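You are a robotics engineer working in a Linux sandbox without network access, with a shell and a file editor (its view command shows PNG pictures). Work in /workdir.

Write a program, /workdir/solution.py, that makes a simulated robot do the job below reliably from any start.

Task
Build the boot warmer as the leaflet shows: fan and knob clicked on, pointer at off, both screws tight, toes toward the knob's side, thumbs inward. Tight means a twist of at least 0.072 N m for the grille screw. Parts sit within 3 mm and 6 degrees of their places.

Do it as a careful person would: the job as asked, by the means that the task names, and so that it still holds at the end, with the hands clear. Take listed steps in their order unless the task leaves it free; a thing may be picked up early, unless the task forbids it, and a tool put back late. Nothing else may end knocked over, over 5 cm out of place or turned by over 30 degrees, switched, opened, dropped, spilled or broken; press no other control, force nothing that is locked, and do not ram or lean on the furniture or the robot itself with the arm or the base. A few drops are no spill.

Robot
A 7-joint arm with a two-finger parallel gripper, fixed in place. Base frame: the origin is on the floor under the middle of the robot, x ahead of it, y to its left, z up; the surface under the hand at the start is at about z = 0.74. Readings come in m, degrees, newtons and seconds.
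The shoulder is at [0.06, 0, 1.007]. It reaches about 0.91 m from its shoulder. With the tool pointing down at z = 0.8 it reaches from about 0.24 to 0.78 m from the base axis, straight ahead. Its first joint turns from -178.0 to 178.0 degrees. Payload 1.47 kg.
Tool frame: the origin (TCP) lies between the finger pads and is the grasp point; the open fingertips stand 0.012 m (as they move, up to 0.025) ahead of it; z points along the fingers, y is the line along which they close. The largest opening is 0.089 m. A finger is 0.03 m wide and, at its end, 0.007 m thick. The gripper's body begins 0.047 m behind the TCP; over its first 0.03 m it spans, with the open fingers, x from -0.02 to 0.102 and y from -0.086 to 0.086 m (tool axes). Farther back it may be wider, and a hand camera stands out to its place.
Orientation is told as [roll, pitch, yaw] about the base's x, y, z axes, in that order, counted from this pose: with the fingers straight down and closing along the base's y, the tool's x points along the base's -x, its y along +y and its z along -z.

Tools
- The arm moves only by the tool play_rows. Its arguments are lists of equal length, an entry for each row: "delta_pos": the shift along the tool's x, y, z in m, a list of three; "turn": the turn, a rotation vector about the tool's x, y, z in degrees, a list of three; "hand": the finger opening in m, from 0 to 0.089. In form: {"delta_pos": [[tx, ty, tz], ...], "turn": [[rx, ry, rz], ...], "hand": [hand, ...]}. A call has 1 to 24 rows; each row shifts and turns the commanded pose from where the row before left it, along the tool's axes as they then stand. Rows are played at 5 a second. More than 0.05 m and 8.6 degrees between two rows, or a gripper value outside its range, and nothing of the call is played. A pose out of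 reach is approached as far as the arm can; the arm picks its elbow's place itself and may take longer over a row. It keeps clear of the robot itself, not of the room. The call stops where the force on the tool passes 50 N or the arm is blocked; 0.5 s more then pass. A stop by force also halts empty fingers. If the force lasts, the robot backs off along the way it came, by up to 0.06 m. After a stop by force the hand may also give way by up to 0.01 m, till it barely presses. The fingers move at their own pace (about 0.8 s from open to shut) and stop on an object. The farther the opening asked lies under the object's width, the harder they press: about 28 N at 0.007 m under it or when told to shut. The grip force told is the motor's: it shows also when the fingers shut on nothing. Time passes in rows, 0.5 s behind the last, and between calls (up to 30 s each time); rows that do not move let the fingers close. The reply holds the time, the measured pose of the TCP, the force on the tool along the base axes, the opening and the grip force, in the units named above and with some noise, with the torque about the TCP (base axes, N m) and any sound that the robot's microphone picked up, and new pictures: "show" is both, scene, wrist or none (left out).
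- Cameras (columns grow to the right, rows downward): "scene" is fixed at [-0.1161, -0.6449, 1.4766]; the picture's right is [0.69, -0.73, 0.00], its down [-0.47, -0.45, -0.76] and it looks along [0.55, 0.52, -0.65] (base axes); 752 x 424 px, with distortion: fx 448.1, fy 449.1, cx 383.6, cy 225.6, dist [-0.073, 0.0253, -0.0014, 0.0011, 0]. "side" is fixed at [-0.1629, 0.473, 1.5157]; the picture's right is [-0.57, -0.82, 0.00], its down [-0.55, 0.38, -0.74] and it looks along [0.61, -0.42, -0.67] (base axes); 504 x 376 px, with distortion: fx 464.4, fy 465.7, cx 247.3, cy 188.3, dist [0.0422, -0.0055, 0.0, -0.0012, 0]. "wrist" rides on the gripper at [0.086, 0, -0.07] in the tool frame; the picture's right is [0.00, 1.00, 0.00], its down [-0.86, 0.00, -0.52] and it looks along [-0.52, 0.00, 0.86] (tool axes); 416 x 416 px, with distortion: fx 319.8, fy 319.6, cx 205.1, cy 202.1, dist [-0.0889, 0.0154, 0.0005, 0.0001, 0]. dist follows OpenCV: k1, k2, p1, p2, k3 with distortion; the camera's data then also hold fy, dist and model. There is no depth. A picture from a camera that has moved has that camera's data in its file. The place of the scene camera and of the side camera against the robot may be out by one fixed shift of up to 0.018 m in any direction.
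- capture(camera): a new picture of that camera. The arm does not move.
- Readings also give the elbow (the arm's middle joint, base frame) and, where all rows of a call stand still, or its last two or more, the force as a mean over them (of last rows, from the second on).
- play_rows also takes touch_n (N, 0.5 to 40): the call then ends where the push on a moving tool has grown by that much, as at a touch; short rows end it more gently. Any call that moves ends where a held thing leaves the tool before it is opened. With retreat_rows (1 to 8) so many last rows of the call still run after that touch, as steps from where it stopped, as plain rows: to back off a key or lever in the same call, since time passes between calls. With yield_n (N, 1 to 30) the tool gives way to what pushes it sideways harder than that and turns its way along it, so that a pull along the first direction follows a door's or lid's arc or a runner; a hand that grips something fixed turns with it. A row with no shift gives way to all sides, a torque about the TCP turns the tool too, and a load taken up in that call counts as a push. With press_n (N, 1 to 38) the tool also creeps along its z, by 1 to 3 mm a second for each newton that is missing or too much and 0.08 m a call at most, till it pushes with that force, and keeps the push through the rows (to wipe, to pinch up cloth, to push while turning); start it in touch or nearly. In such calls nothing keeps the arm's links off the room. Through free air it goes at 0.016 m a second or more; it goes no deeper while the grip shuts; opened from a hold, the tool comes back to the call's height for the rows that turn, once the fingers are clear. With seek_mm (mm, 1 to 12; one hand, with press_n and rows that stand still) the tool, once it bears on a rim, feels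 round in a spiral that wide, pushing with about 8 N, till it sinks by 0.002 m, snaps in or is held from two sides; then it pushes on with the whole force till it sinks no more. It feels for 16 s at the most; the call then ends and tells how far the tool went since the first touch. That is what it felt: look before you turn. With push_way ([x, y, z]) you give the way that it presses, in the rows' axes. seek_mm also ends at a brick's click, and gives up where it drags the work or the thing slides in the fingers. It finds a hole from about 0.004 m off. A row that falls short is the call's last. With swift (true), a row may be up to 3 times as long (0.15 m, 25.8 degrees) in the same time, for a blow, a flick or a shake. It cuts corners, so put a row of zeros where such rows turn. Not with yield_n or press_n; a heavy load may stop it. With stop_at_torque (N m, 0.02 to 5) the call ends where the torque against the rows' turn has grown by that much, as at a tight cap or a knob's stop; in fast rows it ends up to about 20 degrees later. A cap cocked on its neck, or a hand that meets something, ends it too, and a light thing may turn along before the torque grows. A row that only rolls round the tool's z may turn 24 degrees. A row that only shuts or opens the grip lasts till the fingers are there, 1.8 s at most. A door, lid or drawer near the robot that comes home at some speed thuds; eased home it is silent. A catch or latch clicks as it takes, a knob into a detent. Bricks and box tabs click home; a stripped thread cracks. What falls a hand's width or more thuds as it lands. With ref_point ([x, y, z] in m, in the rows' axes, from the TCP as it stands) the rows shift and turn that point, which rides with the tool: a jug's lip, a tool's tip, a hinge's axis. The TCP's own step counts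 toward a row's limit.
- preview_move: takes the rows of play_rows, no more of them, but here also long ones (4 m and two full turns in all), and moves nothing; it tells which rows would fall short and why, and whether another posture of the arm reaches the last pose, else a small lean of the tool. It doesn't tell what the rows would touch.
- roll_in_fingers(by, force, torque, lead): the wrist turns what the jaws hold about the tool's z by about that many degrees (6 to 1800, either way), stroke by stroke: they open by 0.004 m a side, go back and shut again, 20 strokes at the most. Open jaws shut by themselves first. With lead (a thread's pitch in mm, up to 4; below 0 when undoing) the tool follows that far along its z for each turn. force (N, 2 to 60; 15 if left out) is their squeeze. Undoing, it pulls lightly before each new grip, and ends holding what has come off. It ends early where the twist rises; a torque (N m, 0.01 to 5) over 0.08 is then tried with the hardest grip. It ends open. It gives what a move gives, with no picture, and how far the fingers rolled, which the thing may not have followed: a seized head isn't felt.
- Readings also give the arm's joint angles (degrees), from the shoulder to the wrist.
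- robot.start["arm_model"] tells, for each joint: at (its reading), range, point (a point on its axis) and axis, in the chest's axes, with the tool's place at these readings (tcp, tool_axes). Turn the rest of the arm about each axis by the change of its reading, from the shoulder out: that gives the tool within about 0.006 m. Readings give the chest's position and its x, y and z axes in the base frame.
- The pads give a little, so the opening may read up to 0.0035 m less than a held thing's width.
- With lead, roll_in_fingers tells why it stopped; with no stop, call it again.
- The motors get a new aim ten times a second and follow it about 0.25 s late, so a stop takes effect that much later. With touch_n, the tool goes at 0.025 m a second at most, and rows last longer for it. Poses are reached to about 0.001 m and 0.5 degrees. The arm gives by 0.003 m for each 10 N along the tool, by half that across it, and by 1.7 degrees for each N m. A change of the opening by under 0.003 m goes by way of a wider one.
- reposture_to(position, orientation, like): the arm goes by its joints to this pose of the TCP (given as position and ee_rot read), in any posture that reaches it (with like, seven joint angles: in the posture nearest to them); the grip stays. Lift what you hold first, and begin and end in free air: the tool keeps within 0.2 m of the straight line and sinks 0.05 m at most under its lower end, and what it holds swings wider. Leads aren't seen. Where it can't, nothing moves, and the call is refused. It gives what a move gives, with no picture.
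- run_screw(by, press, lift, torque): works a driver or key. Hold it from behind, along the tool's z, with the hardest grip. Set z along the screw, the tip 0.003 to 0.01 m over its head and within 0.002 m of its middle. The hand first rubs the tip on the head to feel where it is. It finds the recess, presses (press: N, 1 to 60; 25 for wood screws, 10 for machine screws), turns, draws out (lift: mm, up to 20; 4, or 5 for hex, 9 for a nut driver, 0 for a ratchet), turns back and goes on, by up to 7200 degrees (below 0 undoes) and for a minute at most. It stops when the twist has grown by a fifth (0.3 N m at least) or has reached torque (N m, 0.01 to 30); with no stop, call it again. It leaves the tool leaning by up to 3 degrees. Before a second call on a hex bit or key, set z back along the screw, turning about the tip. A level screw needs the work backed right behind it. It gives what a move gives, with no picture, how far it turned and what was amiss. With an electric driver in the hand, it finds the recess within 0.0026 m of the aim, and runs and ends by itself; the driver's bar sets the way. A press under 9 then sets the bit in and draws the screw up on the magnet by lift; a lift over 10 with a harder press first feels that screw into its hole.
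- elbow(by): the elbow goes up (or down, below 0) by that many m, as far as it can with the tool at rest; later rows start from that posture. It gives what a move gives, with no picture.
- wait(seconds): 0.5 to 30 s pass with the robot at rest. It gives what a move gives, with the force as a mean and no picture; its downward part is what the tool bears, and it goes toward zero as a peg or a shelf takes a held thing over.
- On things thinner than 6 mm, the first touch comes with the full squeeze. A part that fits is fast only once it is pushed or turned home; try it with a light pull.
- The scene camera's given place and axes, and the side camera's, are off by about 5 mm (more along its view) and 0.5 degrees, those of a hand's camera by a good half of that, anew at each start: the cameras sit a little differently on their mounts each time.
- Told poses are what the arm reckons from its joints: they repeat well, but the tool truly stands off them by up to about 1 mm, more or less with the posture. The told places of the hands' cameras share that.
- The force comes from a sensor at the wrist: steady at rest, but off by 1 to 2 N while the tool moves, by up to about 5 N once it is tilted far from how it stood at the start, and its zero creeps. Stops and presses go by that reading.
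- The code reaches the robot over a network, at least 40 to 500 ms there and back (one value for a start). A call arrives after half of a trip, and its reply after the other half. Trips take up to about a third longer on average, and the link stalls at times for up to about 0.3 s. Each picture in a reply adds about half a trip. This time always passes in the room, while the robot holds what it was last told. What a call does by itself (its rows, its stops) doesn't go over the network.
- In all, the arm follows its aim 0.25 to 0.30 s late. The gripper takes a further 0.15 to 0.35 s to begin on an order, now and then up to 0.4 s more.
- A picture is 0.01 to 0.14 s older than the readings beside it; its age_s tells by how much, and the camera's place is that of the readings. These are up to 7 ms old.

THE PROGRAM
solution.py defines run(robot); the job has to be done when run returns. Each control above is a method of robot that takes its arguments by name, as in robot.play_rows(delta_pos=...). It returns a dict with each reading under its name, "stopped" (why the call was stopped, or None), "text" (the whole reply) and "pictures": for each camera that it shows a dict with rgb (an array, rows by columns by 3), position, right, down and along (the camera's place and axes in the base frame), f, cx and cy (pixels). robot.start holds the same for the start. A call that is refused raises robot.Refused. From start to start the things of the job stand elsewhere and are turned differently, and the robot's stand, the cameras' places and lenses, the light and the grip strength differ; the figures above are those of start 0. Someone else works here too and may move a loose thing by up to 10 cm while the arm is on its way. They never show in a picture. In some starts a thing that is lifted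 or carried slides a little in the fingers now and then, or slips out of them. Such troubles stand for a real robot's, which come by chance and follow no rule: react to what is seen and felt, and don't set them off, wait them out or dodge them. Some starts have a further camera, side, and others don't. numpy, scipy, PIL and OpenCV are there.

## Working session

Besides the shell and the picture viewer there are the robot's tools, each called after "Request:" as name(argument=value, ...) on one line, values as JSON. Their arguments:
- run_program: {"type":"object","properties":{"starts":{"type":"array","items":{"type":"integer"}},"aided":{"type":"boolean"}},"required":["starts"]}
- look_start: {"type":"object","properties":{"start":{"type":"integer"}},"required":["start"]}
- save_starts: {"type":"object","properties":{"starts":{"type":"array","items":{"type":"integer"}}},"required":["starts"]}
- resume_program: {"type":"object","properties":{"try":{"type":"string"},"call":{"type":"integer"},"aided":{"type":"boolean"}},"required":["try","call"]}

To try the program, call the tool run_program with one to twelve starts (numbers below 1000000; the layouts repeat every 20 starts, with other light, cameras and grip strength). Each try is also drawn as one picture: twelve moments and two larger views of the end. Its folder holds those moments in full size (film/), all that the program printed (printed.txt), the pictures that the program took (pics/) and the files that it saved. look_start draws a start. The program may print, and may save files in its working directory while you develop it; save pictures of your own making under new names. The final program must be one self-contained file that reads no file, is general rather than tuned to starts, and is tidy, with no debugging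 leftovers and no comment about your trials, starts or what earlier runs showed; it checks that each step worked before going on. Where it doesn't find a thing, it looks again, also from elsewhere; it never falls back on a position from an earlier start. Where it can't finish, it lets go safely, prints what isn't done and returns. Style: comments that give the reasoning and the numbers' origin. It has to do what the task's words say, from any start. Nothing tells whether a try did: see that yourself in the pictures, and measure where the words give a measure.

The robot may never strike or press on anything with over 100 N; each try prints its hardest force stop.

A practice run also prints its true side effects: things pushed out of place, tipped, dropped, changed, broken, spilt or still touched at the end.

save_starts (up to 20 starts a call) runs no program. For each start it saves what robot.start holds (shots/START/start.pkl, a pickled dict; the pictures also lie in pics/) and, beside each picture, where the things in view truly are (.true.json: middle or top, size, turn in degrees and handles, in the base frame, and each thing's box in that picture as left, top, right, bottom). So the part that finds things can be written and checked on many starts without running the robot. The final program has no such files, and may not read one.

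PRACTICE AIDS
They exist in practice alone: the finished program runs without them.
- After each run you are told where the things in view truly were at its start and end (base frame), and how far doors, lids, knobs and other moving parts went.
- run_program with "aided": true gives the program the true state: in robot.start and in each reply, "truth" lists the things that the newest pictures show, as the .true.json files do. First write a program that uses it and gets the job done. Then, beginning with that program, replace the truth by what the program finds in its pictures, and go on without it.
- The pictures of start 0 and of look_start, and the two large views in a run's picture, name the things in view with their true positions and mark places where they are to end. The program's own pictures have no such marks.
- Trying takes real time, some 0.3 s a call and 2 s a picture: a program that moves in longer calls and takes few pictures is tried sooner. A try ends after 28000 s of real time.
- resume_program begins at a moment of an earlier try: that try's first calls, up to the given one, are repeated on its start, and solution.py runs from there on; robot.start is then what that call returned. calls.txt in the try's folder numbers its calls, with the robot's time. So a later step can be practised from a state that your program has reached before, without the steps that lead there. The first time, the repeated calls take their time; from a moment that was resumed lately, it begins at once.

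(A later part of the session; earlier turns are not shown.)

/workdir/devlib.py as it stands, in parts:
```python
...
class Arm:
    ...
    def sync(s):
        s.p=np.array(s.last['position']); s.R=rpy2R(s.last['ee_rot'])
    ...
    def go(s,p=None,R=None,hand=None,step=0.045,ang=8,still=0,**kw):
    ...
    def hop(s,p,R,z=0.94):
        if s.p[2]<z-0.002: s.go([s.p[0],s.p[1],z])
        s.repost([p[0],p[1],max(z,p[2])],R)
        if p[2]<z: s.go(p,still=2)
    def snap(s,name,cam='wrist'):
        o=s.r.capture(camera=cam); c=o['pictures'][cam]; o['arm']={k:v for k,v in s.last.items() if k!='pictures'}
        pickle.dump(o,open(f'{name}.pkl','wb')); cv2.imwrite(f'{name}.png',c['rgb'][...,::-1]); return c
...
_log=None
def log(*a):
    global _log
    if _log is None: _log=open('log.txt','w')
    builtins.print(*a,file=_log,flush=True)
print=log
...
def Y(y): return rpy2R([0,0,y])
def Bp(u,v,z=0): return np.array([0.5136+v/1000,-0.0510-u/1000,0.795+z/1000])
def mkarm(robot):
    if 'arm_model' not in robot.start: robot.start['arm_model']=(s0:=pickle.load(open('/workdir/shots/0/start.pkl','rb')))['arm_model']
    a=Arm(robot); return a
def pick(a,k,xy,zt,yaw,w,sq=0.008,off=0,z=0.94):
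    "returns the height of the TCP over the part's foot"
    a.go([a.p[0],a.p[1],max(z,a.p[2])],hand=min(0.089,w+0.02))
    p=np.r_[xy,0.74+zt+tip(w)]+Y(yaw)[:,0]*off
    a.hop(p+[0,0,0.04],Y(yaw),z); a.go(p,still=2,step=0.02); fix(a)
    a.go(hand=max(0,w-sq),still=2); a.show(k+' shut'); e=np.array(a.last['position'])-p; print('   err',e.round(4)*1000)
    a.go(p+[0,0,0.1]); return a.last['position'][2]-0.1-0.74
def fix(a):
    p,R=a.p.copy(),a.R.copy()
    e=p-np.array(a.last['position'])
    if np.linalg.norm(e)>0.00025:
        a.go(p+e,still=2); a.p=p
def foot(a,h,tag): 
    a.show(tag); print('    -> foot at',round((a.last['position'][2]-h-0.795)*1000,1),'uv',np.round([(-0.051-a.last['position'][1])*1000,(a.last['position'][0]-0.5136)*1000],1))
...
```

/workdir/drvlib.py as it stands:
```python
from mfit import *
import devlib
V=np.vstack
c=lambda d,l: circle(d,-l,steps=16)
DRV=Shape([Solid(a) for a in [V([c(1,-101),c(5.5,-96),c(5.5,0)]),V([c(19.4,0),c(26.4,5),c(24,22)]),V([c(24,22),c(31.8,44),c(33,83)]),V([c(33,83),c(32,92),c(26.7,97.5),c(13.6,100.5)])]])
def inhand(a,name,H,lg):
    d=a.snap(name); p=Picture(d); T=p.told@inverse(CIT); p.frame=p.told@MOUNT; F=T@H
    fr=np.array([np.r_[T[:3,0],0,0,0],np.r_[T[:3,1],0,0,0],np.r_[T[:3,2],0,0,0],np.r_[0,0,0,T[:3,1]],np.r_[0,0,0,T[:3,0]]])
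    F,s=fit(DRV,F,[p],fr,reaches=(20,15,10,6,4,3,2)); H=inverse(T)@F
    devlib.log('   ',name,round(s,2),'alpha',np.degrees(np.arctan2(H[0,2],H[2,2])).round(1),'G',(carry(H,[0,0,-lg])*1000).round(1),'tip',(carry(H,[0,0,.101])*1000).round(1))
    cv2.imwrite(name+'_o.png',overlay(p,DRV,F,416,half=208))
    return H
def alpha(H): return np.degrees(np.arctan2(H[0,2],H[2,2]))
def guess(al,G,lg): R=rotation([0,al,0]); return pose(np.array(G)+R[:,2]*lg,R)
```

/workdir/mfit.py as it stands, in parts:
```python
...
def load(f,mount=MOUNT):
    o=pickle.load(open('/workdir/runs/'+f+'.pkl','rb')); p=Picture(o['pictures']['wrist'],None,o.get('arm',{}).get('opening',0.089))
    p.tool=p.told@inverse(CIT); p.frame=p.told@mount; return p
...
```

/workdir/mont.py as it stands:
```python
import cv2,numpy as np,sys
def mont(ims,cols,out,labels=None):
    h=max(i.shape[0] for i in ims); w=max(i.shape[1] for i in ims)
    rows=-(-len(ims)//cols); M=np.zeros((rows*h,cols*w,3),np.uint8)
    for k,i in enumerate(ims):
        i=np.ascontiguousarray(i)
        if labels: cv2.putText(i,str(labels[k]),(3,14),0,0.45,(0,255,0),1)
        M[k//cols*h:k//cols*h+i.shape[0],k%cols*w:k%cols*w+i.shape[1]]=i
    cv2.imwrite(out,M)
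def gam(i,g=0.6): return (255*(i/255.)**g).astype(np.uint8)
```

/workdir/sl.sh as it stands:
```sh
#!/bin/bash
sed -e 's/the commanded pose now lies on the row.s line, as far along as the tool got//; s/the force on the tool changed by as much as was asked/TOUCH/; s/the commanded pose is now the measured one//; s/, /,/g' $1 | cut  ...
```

View /workdir/v/a.png

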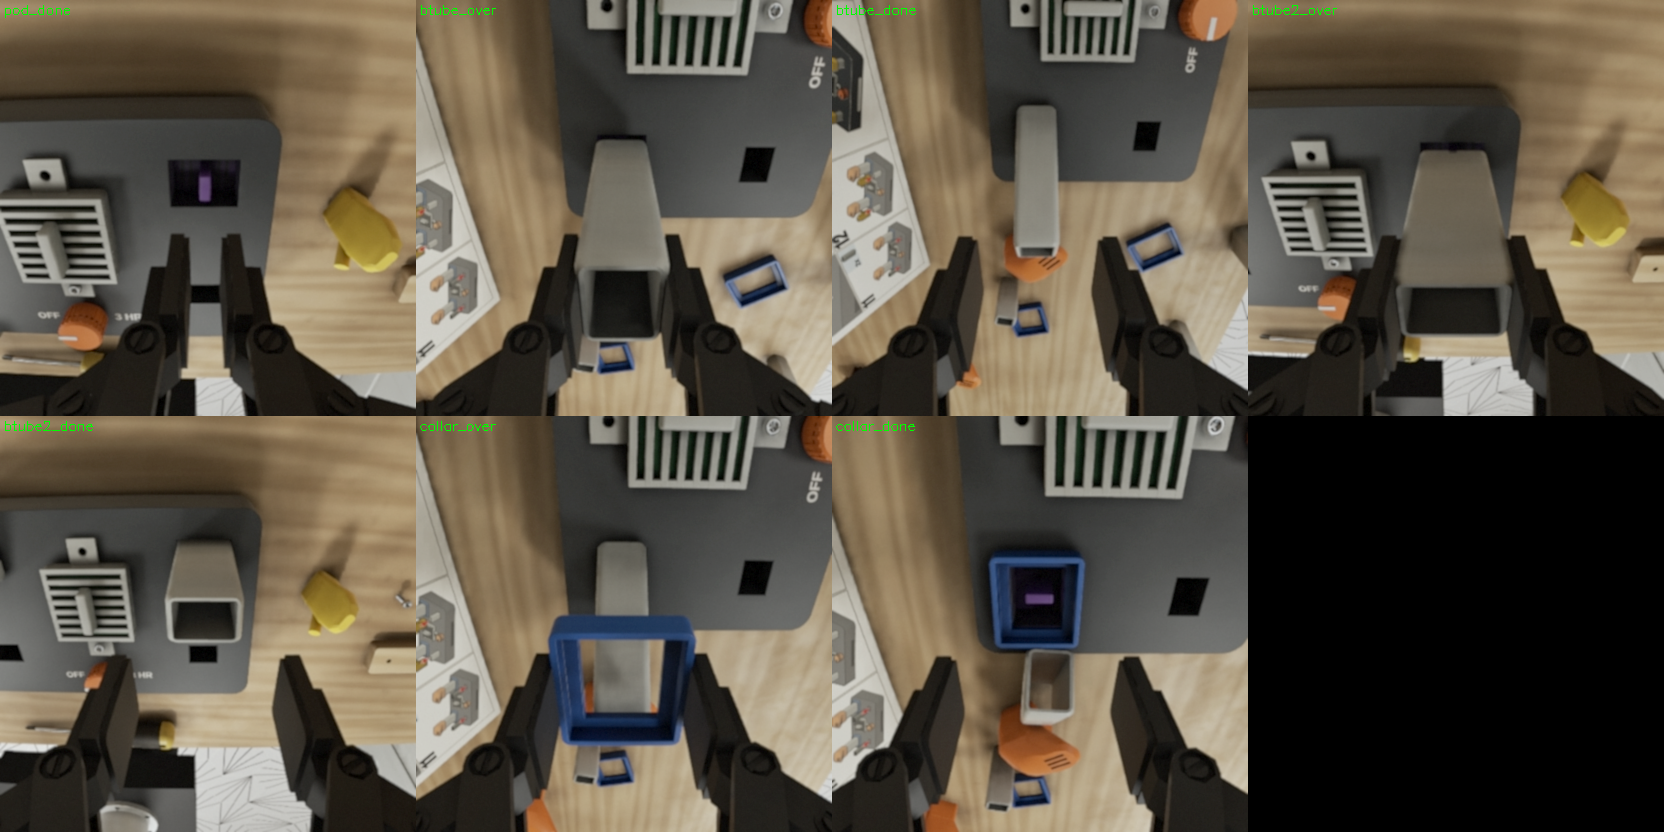

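```bash
cd /workdir; grep -n "" runs/026_start0/calls.txt | sed -n '195,222p' | tr '\n' ';'; cat > solution.py <<'E'
import sys; sys.path.insert(0,'/workdir')
from drvlib import *
from devlib import *
def tr(robot,n,near):
    c=robot.capture(camera='wrist'); L=[t for t in c['truth'] if n in t['name']]
    if L: t=min(L,key=lambda t:np.linalg.norm(np.array(t['centre'][:2])-near[:2])); print('    TRUTH',t['name'],t['centre'],t['yaw'],t['tilt'],np.round((np.array(t['foot_top_z'])-0.795)*1000))
def rel(a,robot,k,n,w):
    a.go(hand=w,still=2); a.sync(); p=a.p.copy(); a.go(a.p+[0,0,0.09]); a.snap(k+'_done'); tr(robot,n,p)
def probe(a,k,u,v,yaw,h,rim,deep,off=(0,0),scan=True):
    R=Y(yaw); p=Bp(u,v,rim)+[0,0,h]+R[:,0]*off[0]+R[:,1]*off[1]
    a.hop(p+[0,0,0.012],R,1.06); fix(a); a.snap(k+'_over'); ok=[]
    for ax in (0,1):
        out=[];good=[]
        for d in ((0,-0.8,0.8,-1.6,1.6,-2.4,2.4) if scan else (0,-1,1)):
            q=p+R[:,ax]*d/1000
            a.go(q+[0,0,0.004],still=1); a.go(q+[0,0,-0.006],touch_n=4,step=0.005)
            o=a.last; e=(np.array(o['position'])-p)*1000; out.append((d,round(float(e[2]),1),(R.T@e)[:2].round(1).tolist(),(R.T@o['force'])[:2].round(1).tolist()))
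            if e[2]<-3.5: good.append(d)
            a.go(np.r_[a.p[:2],p[2]+0.004])
        print(k,'axis',ax,*sorted(out),sep='\n      ')
        if good: p=p+R[:,ax]*np.mean(good)/1000
    a.go(p+[0,0,0.004],still=1)
    for t in (4,8,12): a.go(p+[0,0,-deep/1000],touch_n=t,step=0.005); foot(a,h,k+f' push{t}')
    a.snap(k+'_in')
def run(robot):
    a=mkarm(robot); a.hand=0.012; z=1.06
    h=pick(a,'btube',(0.3815,0.0855),0.052,171,0.030,z=1.0)
    probe(a,'btube',-92,51,90,h,0,25); rel(a,robot,'btube','boot tube',0.045)
    h=pick(a,'btube2',(0.306,0.187),0.052,103+90,0.040,z=z)
    probe(a,'btube2',92,51,180,h,0,25,scan=False); rel(a,robot,'btube2','boot tube',0.055)
    h=pick(a,'collar',(0.419,0.2),0.005,211,0.050,z=z)
    probe(a,'collar',-92,51,90,h,91,85); rel(a,robot,'collar','collar',0.06)
    h=pick(a,'boot',(0.5738,0.1943),0.022,225,0.047,z=z)
    probe(a,'boot',-92,51,180,h,91,25); rel(a,robot,'boot','boot nozzle',0.06)
    h=pick(a,'gtube',(0.6001,0.2594),0.030,167,0.019,z=z)
    probe(a,'gtube',92,-40,-90,h,0,30); rel(a,robot,'gtube','glove tube',0.03)
    h=pick(a,'glove',(0.5163,-0.2597),0.012,150,0.026,z=z)
    probe(a,'glove',92,-40,90,h,46,25); rel(a,robot,'glove','glove nozzle',0.04)
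E
```

```text
195:195 464.3 s capture;196:196 465.4 s play_rows;197:197 467.8 s reposture_to;198:198 470.3 s play_rows;199:199 471.9 s play_rows;200:200 473.2 s play_rows;201:201 475.0 s play_rows;202:202 476.2 s play_rows;203:203 477.3 s play_rows;204:204 480.1 s reposture_to;205:205 482.6 s play_rows;206:206 483.8 s play_rows;207:207 483.9 s capture;208:208 485.8 s play_rows;209:209 487.7 s play_rows;210:210 489.5 s play_rows;211:211 490.6 s play_rows;212:212 490.6 s capture;213:213 490.8 s capture;214:214 492.2 s play_rows;215:215 494.6 s reposture_to;216:216 496.3 s play_rows;217:217 498.0 s play_rows;218:218 500.0 s play_rows;219:219 502.4 s play_rows;220:220 503.6 s play_rows;221:221 504.7 s play_rows;222:222 506.9 s reposture_to;
```

```bash
cd /workdir; sed -i "s/(0.5163,-0.2597),0.012,150/(0.5163,-0.2597),0.006,150/; s/(0.5738,0.1943),0.022/(0.5738,0.1943),0.012/" solution.py
```

```text
(no output)
```

Request:
resume_program(try="runs/026_start0", call=213, aided=true)

```text
start 0: the program crashed; ended at 531 s after 33 calls; force stops 0; side effects: bd tube1 is still touched; picture: runs/027_start0/film.png
truly, at the start (base frame, m): filter pad middle [0.338, -0.38, 0.748], turned 76.0 degrees; fan grille middle [0.382, -0.262, 0.752], turned -107.0 degrees; scent pod middle [0.359, 0.294, 0.758], turned 134.0 degrees; boot tube middle [0.306, 0.187, 0.795], turned 103.0 degrees; drip collar middle [0.575, 0.331, 0.746], turned -77.0 degrees; boot nozzle middle [0.563, 0.184, 0.77], turned -45.0 degrees; glove tube middle [0.353, 0.351, 0.772], turned 153.0 degrees; glove nozzle middle [0.511, -0.255, 0.775], turned 150.0 degrees; scent pod middle [0.397, 0.423, 0.758], turned 121.0 degrees; boot tube middle [0.382, 0.086, 0.795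], turned -9.0 degrees; drip collar middle [0.419, 0.2, 0.746], turned 31.0 degrees; boot nozzle middle [0.678, 0.398, 0.77], turned -114.0 degrees; glove tube middle [0.6, 0.26, 0.772], turned -13.0 degrees; glove nozzle middle [0.723, -0.33, 0.775], turned -73.0 degrees; fan wheel middle [0.435, -0.505, 0.752], turned 93.0 degrees; grille screw middle [0.595, -0.372, 0.75], turned -135.0 degrees
truly, at the end (base frame, m): filter pad middle [0.529, -0.051, 0.795], turned 90.0 degrees; fan grille middle [0.529, -0.051, 0.807], turned -90.0 degrees; scent pod middle [0.564, -0.143, 0.782], turned 90.0 degrees; boot tube middle [0.306, 0.187, 0.795], turned 103.0 degrees; drip collar middle [0.575, 0.331, 0.746], turned -77.0 degrees; boot nozzle middle [0.563, 0.184, 0.77], turned -45.0 degrees; glove tube middle [0.353, 0.351, 0.772], turned 153.0 degrees; glove nozzle middle [0.511, -0.255, 0.775], turned 150.0 degrees; scent pod middle [0.564, 0.041, 0.782], turned 91.0 degrees; boot tube middle [0.564, 0.039, 0.853], turned -90.0 degrees; drip collar middle [0.419, 0.2, 0.746], turned 31.0 degrees; boot nozzle middle [0.678, 0.398, 0.77], turned -114.0 degrees; glove tube middle [0.6, 0.26, 0.772], turned -13.0 degrees; glove nozzle middle [0.723, -0.33, 0.775], turned -73.0 degrees; grille screw middle [0.485, -0.051, 0.793], turned -61.0 degrees; grille screw middle [0.507, -0.345, 0.75], turned -56.0 degrees
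Traceback (most recent call last):
  File "solution.py", line 28, in run
    probe(a,'btube',-92,51,90,h,0,25); rel(a,robot,'btube','boot tube',0.045)
    ~~~~~^^^^^^^^^^^^^^^^^^^^^^^^^^^^
  File "solution.py", line 20, in probe
    print(k,'axis',ax,*sorted(out),sep='\n      ')
    ~~~~~^^^^^^^^^^^^^^^^^^^^^^^^^^^^^^^^^^^^^^^^^
TypeError: log() got an unexpected keyword argument 'sep'
```

```bash
cd /workdir; sed -i 's/^def log(\*a):/def log(*a,**k):/; s/builtins.print(\*a,file=_log,flush=True)/builtins.print(*a,file=_log,flush=True,**k)/' devlib.py; grep -n "def log" -A4 devlib.py
```

```text
73:def log(*a,**k):
74-    global _log
75-    if _log is None: _log=open('log.txt','w')
76-    builtins.print(*a,file=_log,flush=True,**k)
77-print=log
```

Request:
resume_program(try="runs/026_start0", call=213, aided=true)

```text
start 0: the program ran to its end; ended at 906 s after 352 calls; force stops 0; side effects: none; picture: runs/028_start0/film.png
truly, at the start (base frame, m): filter pad middle [0.338, -0.38, 0.748], turned 76.0 degrees; fan grille middle [0.382, -0.262, 0.752], turned -107.0 degrees; scent pod middle [0.359, 0.294, 0.758], turned 134.0 degrees; boot tube middle [0.306, 0.187, 0.795], turned 103.0 degrees; drip collar middle [0.575, 0.331, 0.746], turned -77.0 degrees; boot nozzle middle [0.563, 0.184, 0.77], turned -45.0 degrees; glove tube middle [0.353, 0.351, 0.772], turned 153.0 degrees; glove nozzle middle [0.511, -0.255, 0.775], turned 150.0 degrees; scent pod middle [0.397, 0.423, 0.758], turned 121.0 degrees; boot tube middle [0.382, 0.086, 0.795], turned -9.0 degrees; drip collar middle [0.419, 0.2, 0.746], turned 31.0 degrees; boot nozzle middle [0.678, 0.398, 0.77], turned -114.0 degrees; glove tube middle [0.6, 0.26, 0.772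], turned -13.0 degrees; glove nozzle middle [0.723, -0.33, 0.775], turned -73.0 degrees; fan wheel middle [0.435, -0.505, 0.752], turned 93.0 degrees; grille screw middle [0.595, -0.372, 0.75], turned -135.0 degrees
truly, at the end (base frame, m): filter pad middle [0.529, -0.051, 0.795], turned 90.0 degrees; fan grille middle [0.529, -0.051, 0.807], turned -90.0 degrees; scent pod middle [0.564, -0.143, 0.782], turned 90.0 degrees; boot tube middle [0.565, -0.142, 0.831], turned 90.0 degrees; drip collar middle [0.575, 0.331, 0.746], turned -77.0 degrees; boot nozzle middle [0.549, 0.041, 0.897], turned -90.0 degrees; glove tube middle [0.353, 0.351, 0.772], turned 153.0 degrees; glove nozzle middle [0.474, -0.136, 0.857], turned 90.0 degrees; scent pod middle [0.565, 0.041, 0.782], turned 90.0 degrees; boot tube middle [0.565, 0.042, 0.831], turned -90.0 degrees; drip collar middle [0.565, 0.042, 0.801], turned -90.0 degrees; boot nozzle middle [0.678, 0.398, 0.77], turned -114.0 degrees; glove tube middle [0.474, -0.142, 0.805], turned 90.0 degrees; glove nozzle middle [0.723, -0.33, 0.775], turned -73.0 degrees; grille screw middle [0.485, -0.051, 0.793], turned -61.0 degrees; grille screw middle [0.507, -0.345, 0.75], turned -56.0 degrees
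```

```bash
cd /workdir; ./sl.sh runs/028_start0/log.txt 200 | sed -e 's/T \[[^]]*\]//; s/| \[.*//' | tr -d ' ' | awk '{printf "%s%s",$0,(/^\(/?" ":"\n")}' ; python - <<'E'
from mont import *
import glob
n=['btube_over','collar_over','collar_in','collar_done','boot_over','boot_in','boot_done','gtube_over','gtube_done','glove_over','glove_in','glove_done']
mont([gam(cv2.imread(f'runs/028_start0/{k}.png'),.75) for k in n],4,'v/a.png',n)
E
```

```text
btubeshutt499.6p[0.3815,0.0855,0.8169][0.1,-0.1,171.0]F[-0.2,0.5,-0.2]op0.029926.6
err[0.0.0.3]
btube
axis
0
(-2.4,-6.3,[-1.7,0.5],[0.2,0.2]) (-1.6,-6.6,[-1.6,0.2],[0.4,0.6]) (-0.8,-6.5,[-1.1,0.2],[-0.2,0.5]) (0,-6.6,[-0.7,0.1],[-0.5,0.9]) (0.8,-6.4,[-0.4,-0.1],[-2.7,0.4]) (1.6,0.8,[1.2,-0.5],[-0.4,0.6]) (2.4,0.6,[2.1,0.5],[0.0,0.5]) btube
axis
1
(-2.4,0.8,[0.1,-2.8],[-0.3,0.5]) (-1.6,0.7,[-0.3,-2.4],[0.4,0.4]) (-0.8,-1.5,[0.5,-0.3],[-0.1,0.3]) (0,-5.7,[0.4,-0.0],[-0.5,0.7]) (0.8,-5.8,[0.0,0.6],[-0.5,0.3]) (1.6,-5.2,[-0.1,1.3],[-0.8,-0.6]) (2.4,0.8,[0.2,2.6],[0.0,0.0]) btubepush4t555.0p[0.5637,0.0417,0.853][-0.1,0.1,90.1]F[-0.6,0.6,0.8]op0.029927.7
->footat-18.1uv[-92.750.1]
btubepush8t556.3p[0.5646,0.0419,0.8528][0.0,0.1,90.1]F[-0.4,0.7,1.1]op0.029927.2
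->footat-18.3uv[-92.951.]
btubepush12t557.4p[0.5644,0.042,0.8525][-0.2,0.1,90.1]F[-3.0,-0.1,11.4]op0.029927.9
->footat-18.6uv[-93.50.8]
TRUTHboottube[0.564,0.041,0.831]-90.00[-19.91.]
btube2shutt571.7p[0.3056,0.1877,0.8153][0.0,0.0,-167.0]F[-0.1,0.1,0.6]op0.0427.3
err[-0.40.7-0.6]
btube2
axis
0
(-1,-6.4,[-0.9,-0.3],[0.6,-0.3]) (0,-6.2,[-0.3,-0.6],[-0.4,-0.6]) (1,-6.6,[0.3,-0.4],[-1.7,0.3]) btube2
axis
1
(-1,-5.7,[-0.2,-1.1],[-0.2,1.1]) (0,-5.8,[-0.3,-0.4],[-0.8,0.5]) (1,-6.0,[-0.3,0.2],[-0.4,-0.6]) btube2push4t603.0p[0.5646,-0.1428,0.8513][0.0,0.0,-180.0]F[-0.4,0.2,0.8]op0.0427.5
->footat-18.6uv[91.851.]
btube2push8t604.2p[0.5646,-0.1428,0.8513][0.0,-0.1,-180.0]F[-0.6,0.1,1.3]op0.0427.5
->footat-18.6uv[91.851.]
btube2push12t605.3p[0.5648,-0.143,0.8511][-0.1,-0.2,-180.0]F[-5.0,1.3,10.9]op0.0427.9
->footat-18.8uv[92.51.2]
TRUTHboottube[0.565,-0.142,0.831]90.00[-19.91.]
collarshutt621.9p[0.4193,0.1999,0.7671][0.1,0.1,-149.1]F[-0.1,-0.3,0.2]op0.049927.6
err[0.3-0.1-0.5]
collar
axis
0
(-2.4,-0.4,[-2.8,-0.3],[-0.3,0.6]) (-1.6,-5.8,[-1.7,-0.6],[-0.5,0.7]) (-0.8,-6.0,[-0.6,0.4],[-0.3,0.4]) (0,-6.1,[0.1,0.1],[-0.1,0.4]) (0.8,-5.4,[0.5,-0.3],[-0.8,0.6]) (1.6,-6.2,[1.4,-0.1],[-0.6,0.7]) (2.4,-0.4,[2.3,0.2],[-0.5,0.8]) collar
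axis
1
(-2.4,-5.7,[0.4,-2.3],[-0.1,0.4]) (-1.6,-5.9,[0.6,-1.7],[-0.7,0.4]) (-0.8,-6.3,[0.5,-0.8],[-0.2,1.0]) (0,-6.0,[0.3,-0.3],[-0.1,0.3]) (0.8,-6.1,[0.4,0.6],[-0.1,0.6]) (1.6,-6.0,[0.4,1.2],[-0.6,0.5]) (2.4,-5.1,[0.5,2.2],[-0.2,0.6]) collarpush4t678.6p[0.5651,0.0405,0.8392][0.0,0.0,90.0]F[-0.6,0.3,1.1]op0.049927.2
->footat16.9uv[-91.551.5]
collarpush8t680.0p[0.5653,0.0406,0.8392][0.0,0.0,90.0]F[-0.8,0.1,1.8]op0.049927.6
->footat16.9uv[-91.651.7]
collarpush12t681.4p[0.5653,0.0406,0.8392][0.0,0.0,90.0]F[-0.1,0.2,1.8]op0.049926.6
->footat16.9uv[-91.651.7]
TRUTHdripcollar[0.565,0.042,0.801]-90.00[0.12.]
bootshutt696.7p[0.5734,0.194,0.7755][0.0,0.0,-134.9]F[-0.2,0.2,0.7]op0.047127.7
err[-0.4-0.30.5]
boot
axis
0
(-2.4,-6.0,[-2.4,-0.3],[-0.5,-0.1]) (-1.6,-6.2,[-1.7,0.0],[-0.6,-0.1]) (-0.8,-5.7,[-0.8,0.7],[-0.7,-0.5]) (0,-6.4,[-0.1,0.2],[-0.1,-0.2]) (0.8,0.8,[1.1,0.5],[-0.6,-0.7]) (1.6,0.7,[1.3,0.2],[-0.6,-0.8]) (2.4,0.8,[2.6,0.2],[-0.4,0.0]) boot
axis
1
(-2.4,1.0,[0.6,-2.3],[-1.0,-0.8]) (-1.6,0.9,[-0.1,-2.2],[-0.4,0.1]) (-0.8,-6.2,[-0.4,-1.2],[0.2,-0.0]) (0,-6.5,[-0.4,0.0],[-0.2,-0.3]) (0.8,-5.6,[-0.1,0.6],[-0.5,-0.5]) (1.6,0.6,[0.2,1.9],[-0.4,-0.3]) (2.4,0.7,[-0.5,1.9],[-0.4,-0.6]) bootpush4t752.5p[0.5634,0.0405,0.9021][-0.1,0.0,180.0]F[-0.9,0.4,0.7]op0.047127.1
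->footat72.5uv[-91.549.8]
bootpush8t753.8p[0.5636,0.0408,0.9021][0.0,0.3,179.9]F[-0.4,0.5,0.3]op0.047127.7
->footat72.5uv[-91.850.]
bootpush12t754.8p[0.5635,0.0408,0.9021][0.1,0.5,179.9]F[-1.8,0.0,9.2]op0.047128.0
->footat72.5uv[-91.849.9]
TRUTHbootnozzle[0.549,0.041,0.897]-90.00[72.132.]
gtubeshutt769.0p[0.6002,0.2594,0.7952][-0.2,0.0,167.0]F[0.0,0.2,0.4]op0.019127.3
err[0.10.0.2]
gtube
axis
0
(-2.4,1.0,[-2.9,0.4],[0.7,-0.6]) (-1.6,-1.0,[-1.0,-0.4],[2.5,-1.2]) (-0.8,-5.7,[-0.6,-0.5],[1.6,-0.1]) (0,-5.9,[-0.1,-0.3],[0.5,-0.4]) (0.8,-6.4,[0.7,0.0],[0.2,-0.8]) (1.6,-1.5,[1.0,0.2],[0.4,-0.3]) (2.4,1.1,[2.4,-0.3],[0.8,-0.3]) gtube
axis
1
(-2.4,-5.7,[-0.1,-0.9],[-0.1,2.1]) (-1.6,-4.8,[0.5,-1.0],[0.6,2.3]) (-0.8,-5.5,[0.6,-0.8],[0.4,0.4]) (0,-5.9,[0.5,-0.4],[0.2,-0.1]) (0.8,-5.7,[0.5,0.5],[0.2,-0.7]) (1.6,-0.7,[0.4,0.5],[0.9,-0.5]) (2.4,1.0,[-0.1,3.6],[0.3,-1.0]) gtubepush4t826.4p[0.4729,-0.1427,0.8284][0.0,-0.1,-89.8]F[0.3,0.4,0.3]op0.018927.6
->footat-20.8uv[91.7-40.7]
gtubepush8t827.5p[0.4729,-0.1424,0.8284][0.1,-0.1,-89.9]F[-0.2,0.4,0.6]op0.018927.9
->footat-20.8uv[91.4-40.7]
gtubepush12t828.7p[0.4729,-0.1424,0.8284][0.1,-0.1,-89.9]F[-0.3,0.2,0.8]op0.018928.2
->footat-20.8uv[91.4-40.7]
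TRUTHglovetube[0.473,-0.142,0.805]90.00[-22.43.]
gloveshutt843.8p[0.5163,-0.2595,0.7702][0.1,0.0,150.0]F[-0.7,0.6,0.5]op0.02627.9
err[0.0.2-0.6]
glove
axis
0
(-2.4,-3.0,[-2.6,-0.1],[-0.8,0.3]) (-1.6,-3.0,[-1.1,-0.3],[-0.2,0.5]) (-0.8,-5.5,[-1.0,0.1],[-0.4,0.6]) (0,-5.8,[0.4,-0.1],[-0.8,0.3]) (0.8,-5.3,[0.7,-0.2],[-0.7,0.7]) (1.6,-6.4,[1.5,0.3],[-0.5,0.2]) (2.4,-6.1,[1.8,0.4],[-0.6,0.1]) glove
axis
1
(-2.4,-3.2,[0.4,-2.5],[-0.3,0.6]) (-1.6,-3.1,[-0.2,-2.0],[-1.1,-0.1]) (-0.8,-5.6,[-0.6,-0.3],[-0.6,0.7]) (0,-5.9,[0.0,0.5],[-0.9,0.4]) (0.8,-5.6,[-0.1,1.0],[-0.6,0.7]) (1.6,-3.3,[0.1,2.2],[-0.7,0.9]) (2.4,-2.9,[0.1,2.3],[-0.6,0.6]) glovepush4t900.5p[0.4735,-0.1437,0.8522][0.0,0.0,90.0]F[-0.5,0.4,0.5]op0.02627.7
->footat27.1uv[92.7-40.1]
glovepush8t901.8p[0.4737,-0.1436,0.8522][-0.1,0.1,90.0]F[-1.1,0.6,0.5]op0.02627.9
->footat27.1uv[92.6-39.9]
glovepush12t902.8p[0.4739,-0.1437,0.8521][-0.4,0.1,90.0]F[-2.6,1.9,10.4]op0.02627.6
->footat27.0uv[92.7-39.7]
TRUTHglovenozzle[0.474,-0.136,0.857]90.00[27.97.]
```

View /workdir/v/a.png

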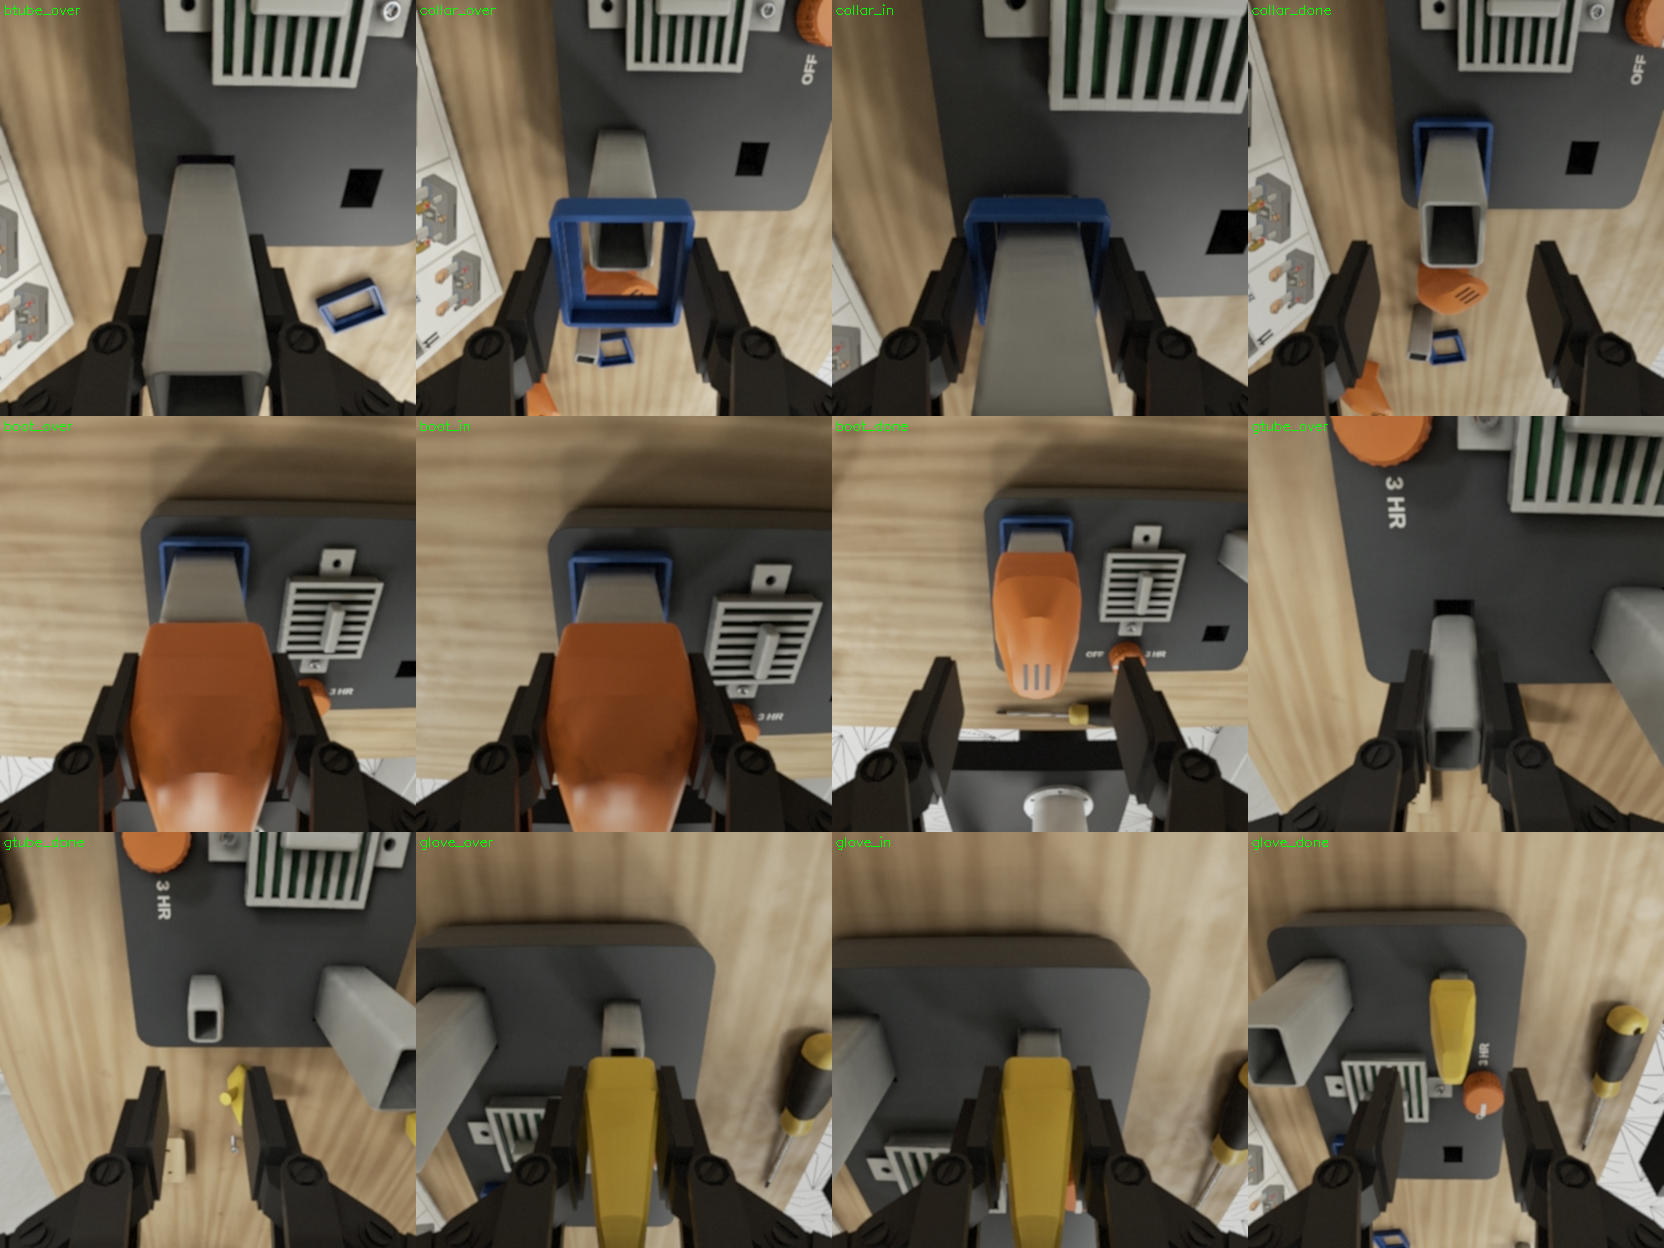

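```bash
cd /workdir
python - <<'E'
import json,glob,pickle,numpy as np,cv2
from mont import *
ims=[]
for s in range(20):
    seen={}
    for f in sorted(glob.glob(f'shots/{s}/**/*.true.json',recursive=True)):
        t=json.load(open(f)); L=t if isinstance(t,list) else t.get('things',t)
        for e in L: seen[(e['name'],tuple(e['centre']))]=e
    P=np.array([k[1] for k in seen]); az=np.degrees(np.arctan2(P[:,1],P[:,0]-.06)); r=np.hypot(P[:,1],P[:,0]-.06)
    st=pickle.load(open(f'shots/{s}/start.pkl','rb'))
    print(s,len(P),az.min().round(),az.max().round(),r.min().round(2),np.sort(r)[-3:].round(2),st['position'],np.round(st['joint angles']),np.round(st['pictures']['scene']['position'],2))
    ims.append(cv2.resize(st['pictures']['scene']['rgb'][...,::-1],(470,265),interpolation=cv2.INTER_AREA))
mont(ims,4,'v/a.png',list(range(20)))
m=st['arm_model']; print(m['range'])
E
```

```text
0 16 -54.0 51.0 0.31 [0.65 0.74 0.74] [0.459, 0.0577, 1.0024] [  55.  -19.  -42.  125.  -13.   70. -160.] [-0.12 -0.64  1.48]
1 16 -54.0 50.0 0.33 [0.7  0.71 0.74] [0.3551, -0.2825, 1.0113] [-44. -13.  -0. 123.  -0.  70. 136.] [-0.01  0.57  1.51]
2 16 -6.0 95.0 0.36 [0.68 0.69 0.76] [0.2791, 0.3171, 1.08] [  54.  -18.    1.  117.    0.   81. -125.] [-0.39  0.51  1.51]
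3 16 -44.0 56.0 0.3 [0.7  0.73 0.75] [0.5175, -0.0464, 1.0323] [  91.  -40.  -74.  108.  -38.   86. -156.] [-0.03  0.87  1.97]
4 16 -49.0 51.0 0.34 [0.72 0.76 0.76] [0.424, -0.3247, 1.0314] [-38.   2.  -4. 104.   0.  74. 138.] [-0.03  0.49  1.68]
5 16 -61.0 45.0 0.29 [0.68 0.72 0.8 ] [0.3758, -0.2704, 1.0706] [-36. -12.  -4. 113.  -1.  79. 140.] [0.12 0.67 1.45]
6 16 -66.0 44.0 0.26 [0.67 0.71 0.76] [0.4237, 0.1863, 1.0789] [  71.  -18.  -37.  112.  -11.   82. -143.] [-0.03 -0.65  1.67]
7 16 -3.0 88.0 0.4 [0.75 0.78 0.8 ] [0.4199, 0.33, 1.0632] [  41.    2.    2.   99.    0.   79. -138.] [-0.24  0.63  1.57]
8 16 5.0 91.0 0.39 [0.75 0.78 0.79] [0.4261, 0.3222, 1.0057] [  40.    2.    2.  108.    0.   70. -138.] [-0.34  0.33  1.61]
9 16 -46.0 49.0 0.33 [0.65 0.69 0.74] [0.402, 0.3517, 1.063] [  44.    2.    2.   99.   -0.   79. -134.] [-0.18 -0.59  1.39]
10 16 1.0 91.0 0.32 [0.73 0.75 0.79] [0.3668, 0.2824, 1.083] [  41.  -12.    1.  111.    0.   81. -138.] [ 0.56 -0.44  1.46]
11 16 2.0 87.0 0.31 [0.74 0.74 0.85] [0.2484, 0.3025, 1.0041] [  59.  -23.   -0.  134.   -0.   70. -122.] [ 0.64 -0.66  1.42]
12 16 -7.0 85.0 0.36 [0.67 0.69 0.76] [0.3284, 0.4193, 1.0567] [  56.    4.    1.   98.   -0.   78. -123.] [ 0.73 -0.44  1.52]
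13 16 -60.0 57.0 0.32 [0.71 0.75 0.76] [0.4019, 0.0899, 1.0771] [  70.  -35.  -40.  121.  -22.   87. -143.] [ 0.29 -0.76  1.57]
14 16 -46.0 37.0 0.4 [0.75 0.76 0.83] [0.463, -0.1651, 1.0515] [-54. -10.  29. 112.   5.  76. 154.] [0.24 0.4  1.73]
15 16 -55.0 43.0 0.36 [0.72 0.77 0.82] [0.4347, 0.0625, 1.0204] [  85.  -44.  -56.  125.  -35.   84. -139.] [-0.45  1.01  1.79]
16 16 -6.0 92.0 0.41 [0.67 0.67 0.82] [0.3764, 0.1078, 1.0885] [  69.  -36.  -35.  122.  -20.   89. -140.] [-0.26  0.46  1.62]
17 16 -3.0 95.0 0.4 [0.76 0.78 0.81] [0.221, 0.3388, 1.0261] [  63.  -20.    2.  127.    0.   73. -116.] [ 0.57 -0.4   1.66]
18 16 -10.0 91.0 0.43 [0.69 0.73 0.81] [0.4419, 0.0608, 1.0218] [  86.  -42.  -58.  124.  -35.   84. -140.] [-0.38  0.45  1.66]
19 16 -8.0 92.0 0.38 [0.7  0.71 0.78] [0.3912, 0.0033, 1.0742] [  82.  -58.  -47.  122.  -39.  102. -137.] [-0.55  0.71  1.77]
[[-175.0, 175.0], [-116.0, 118.0], [-175.0, 175.0], [-3.0, 181.0], [-175.0, 175.0], [-95.0, 178.0], [-175.0, 175.0]]
```

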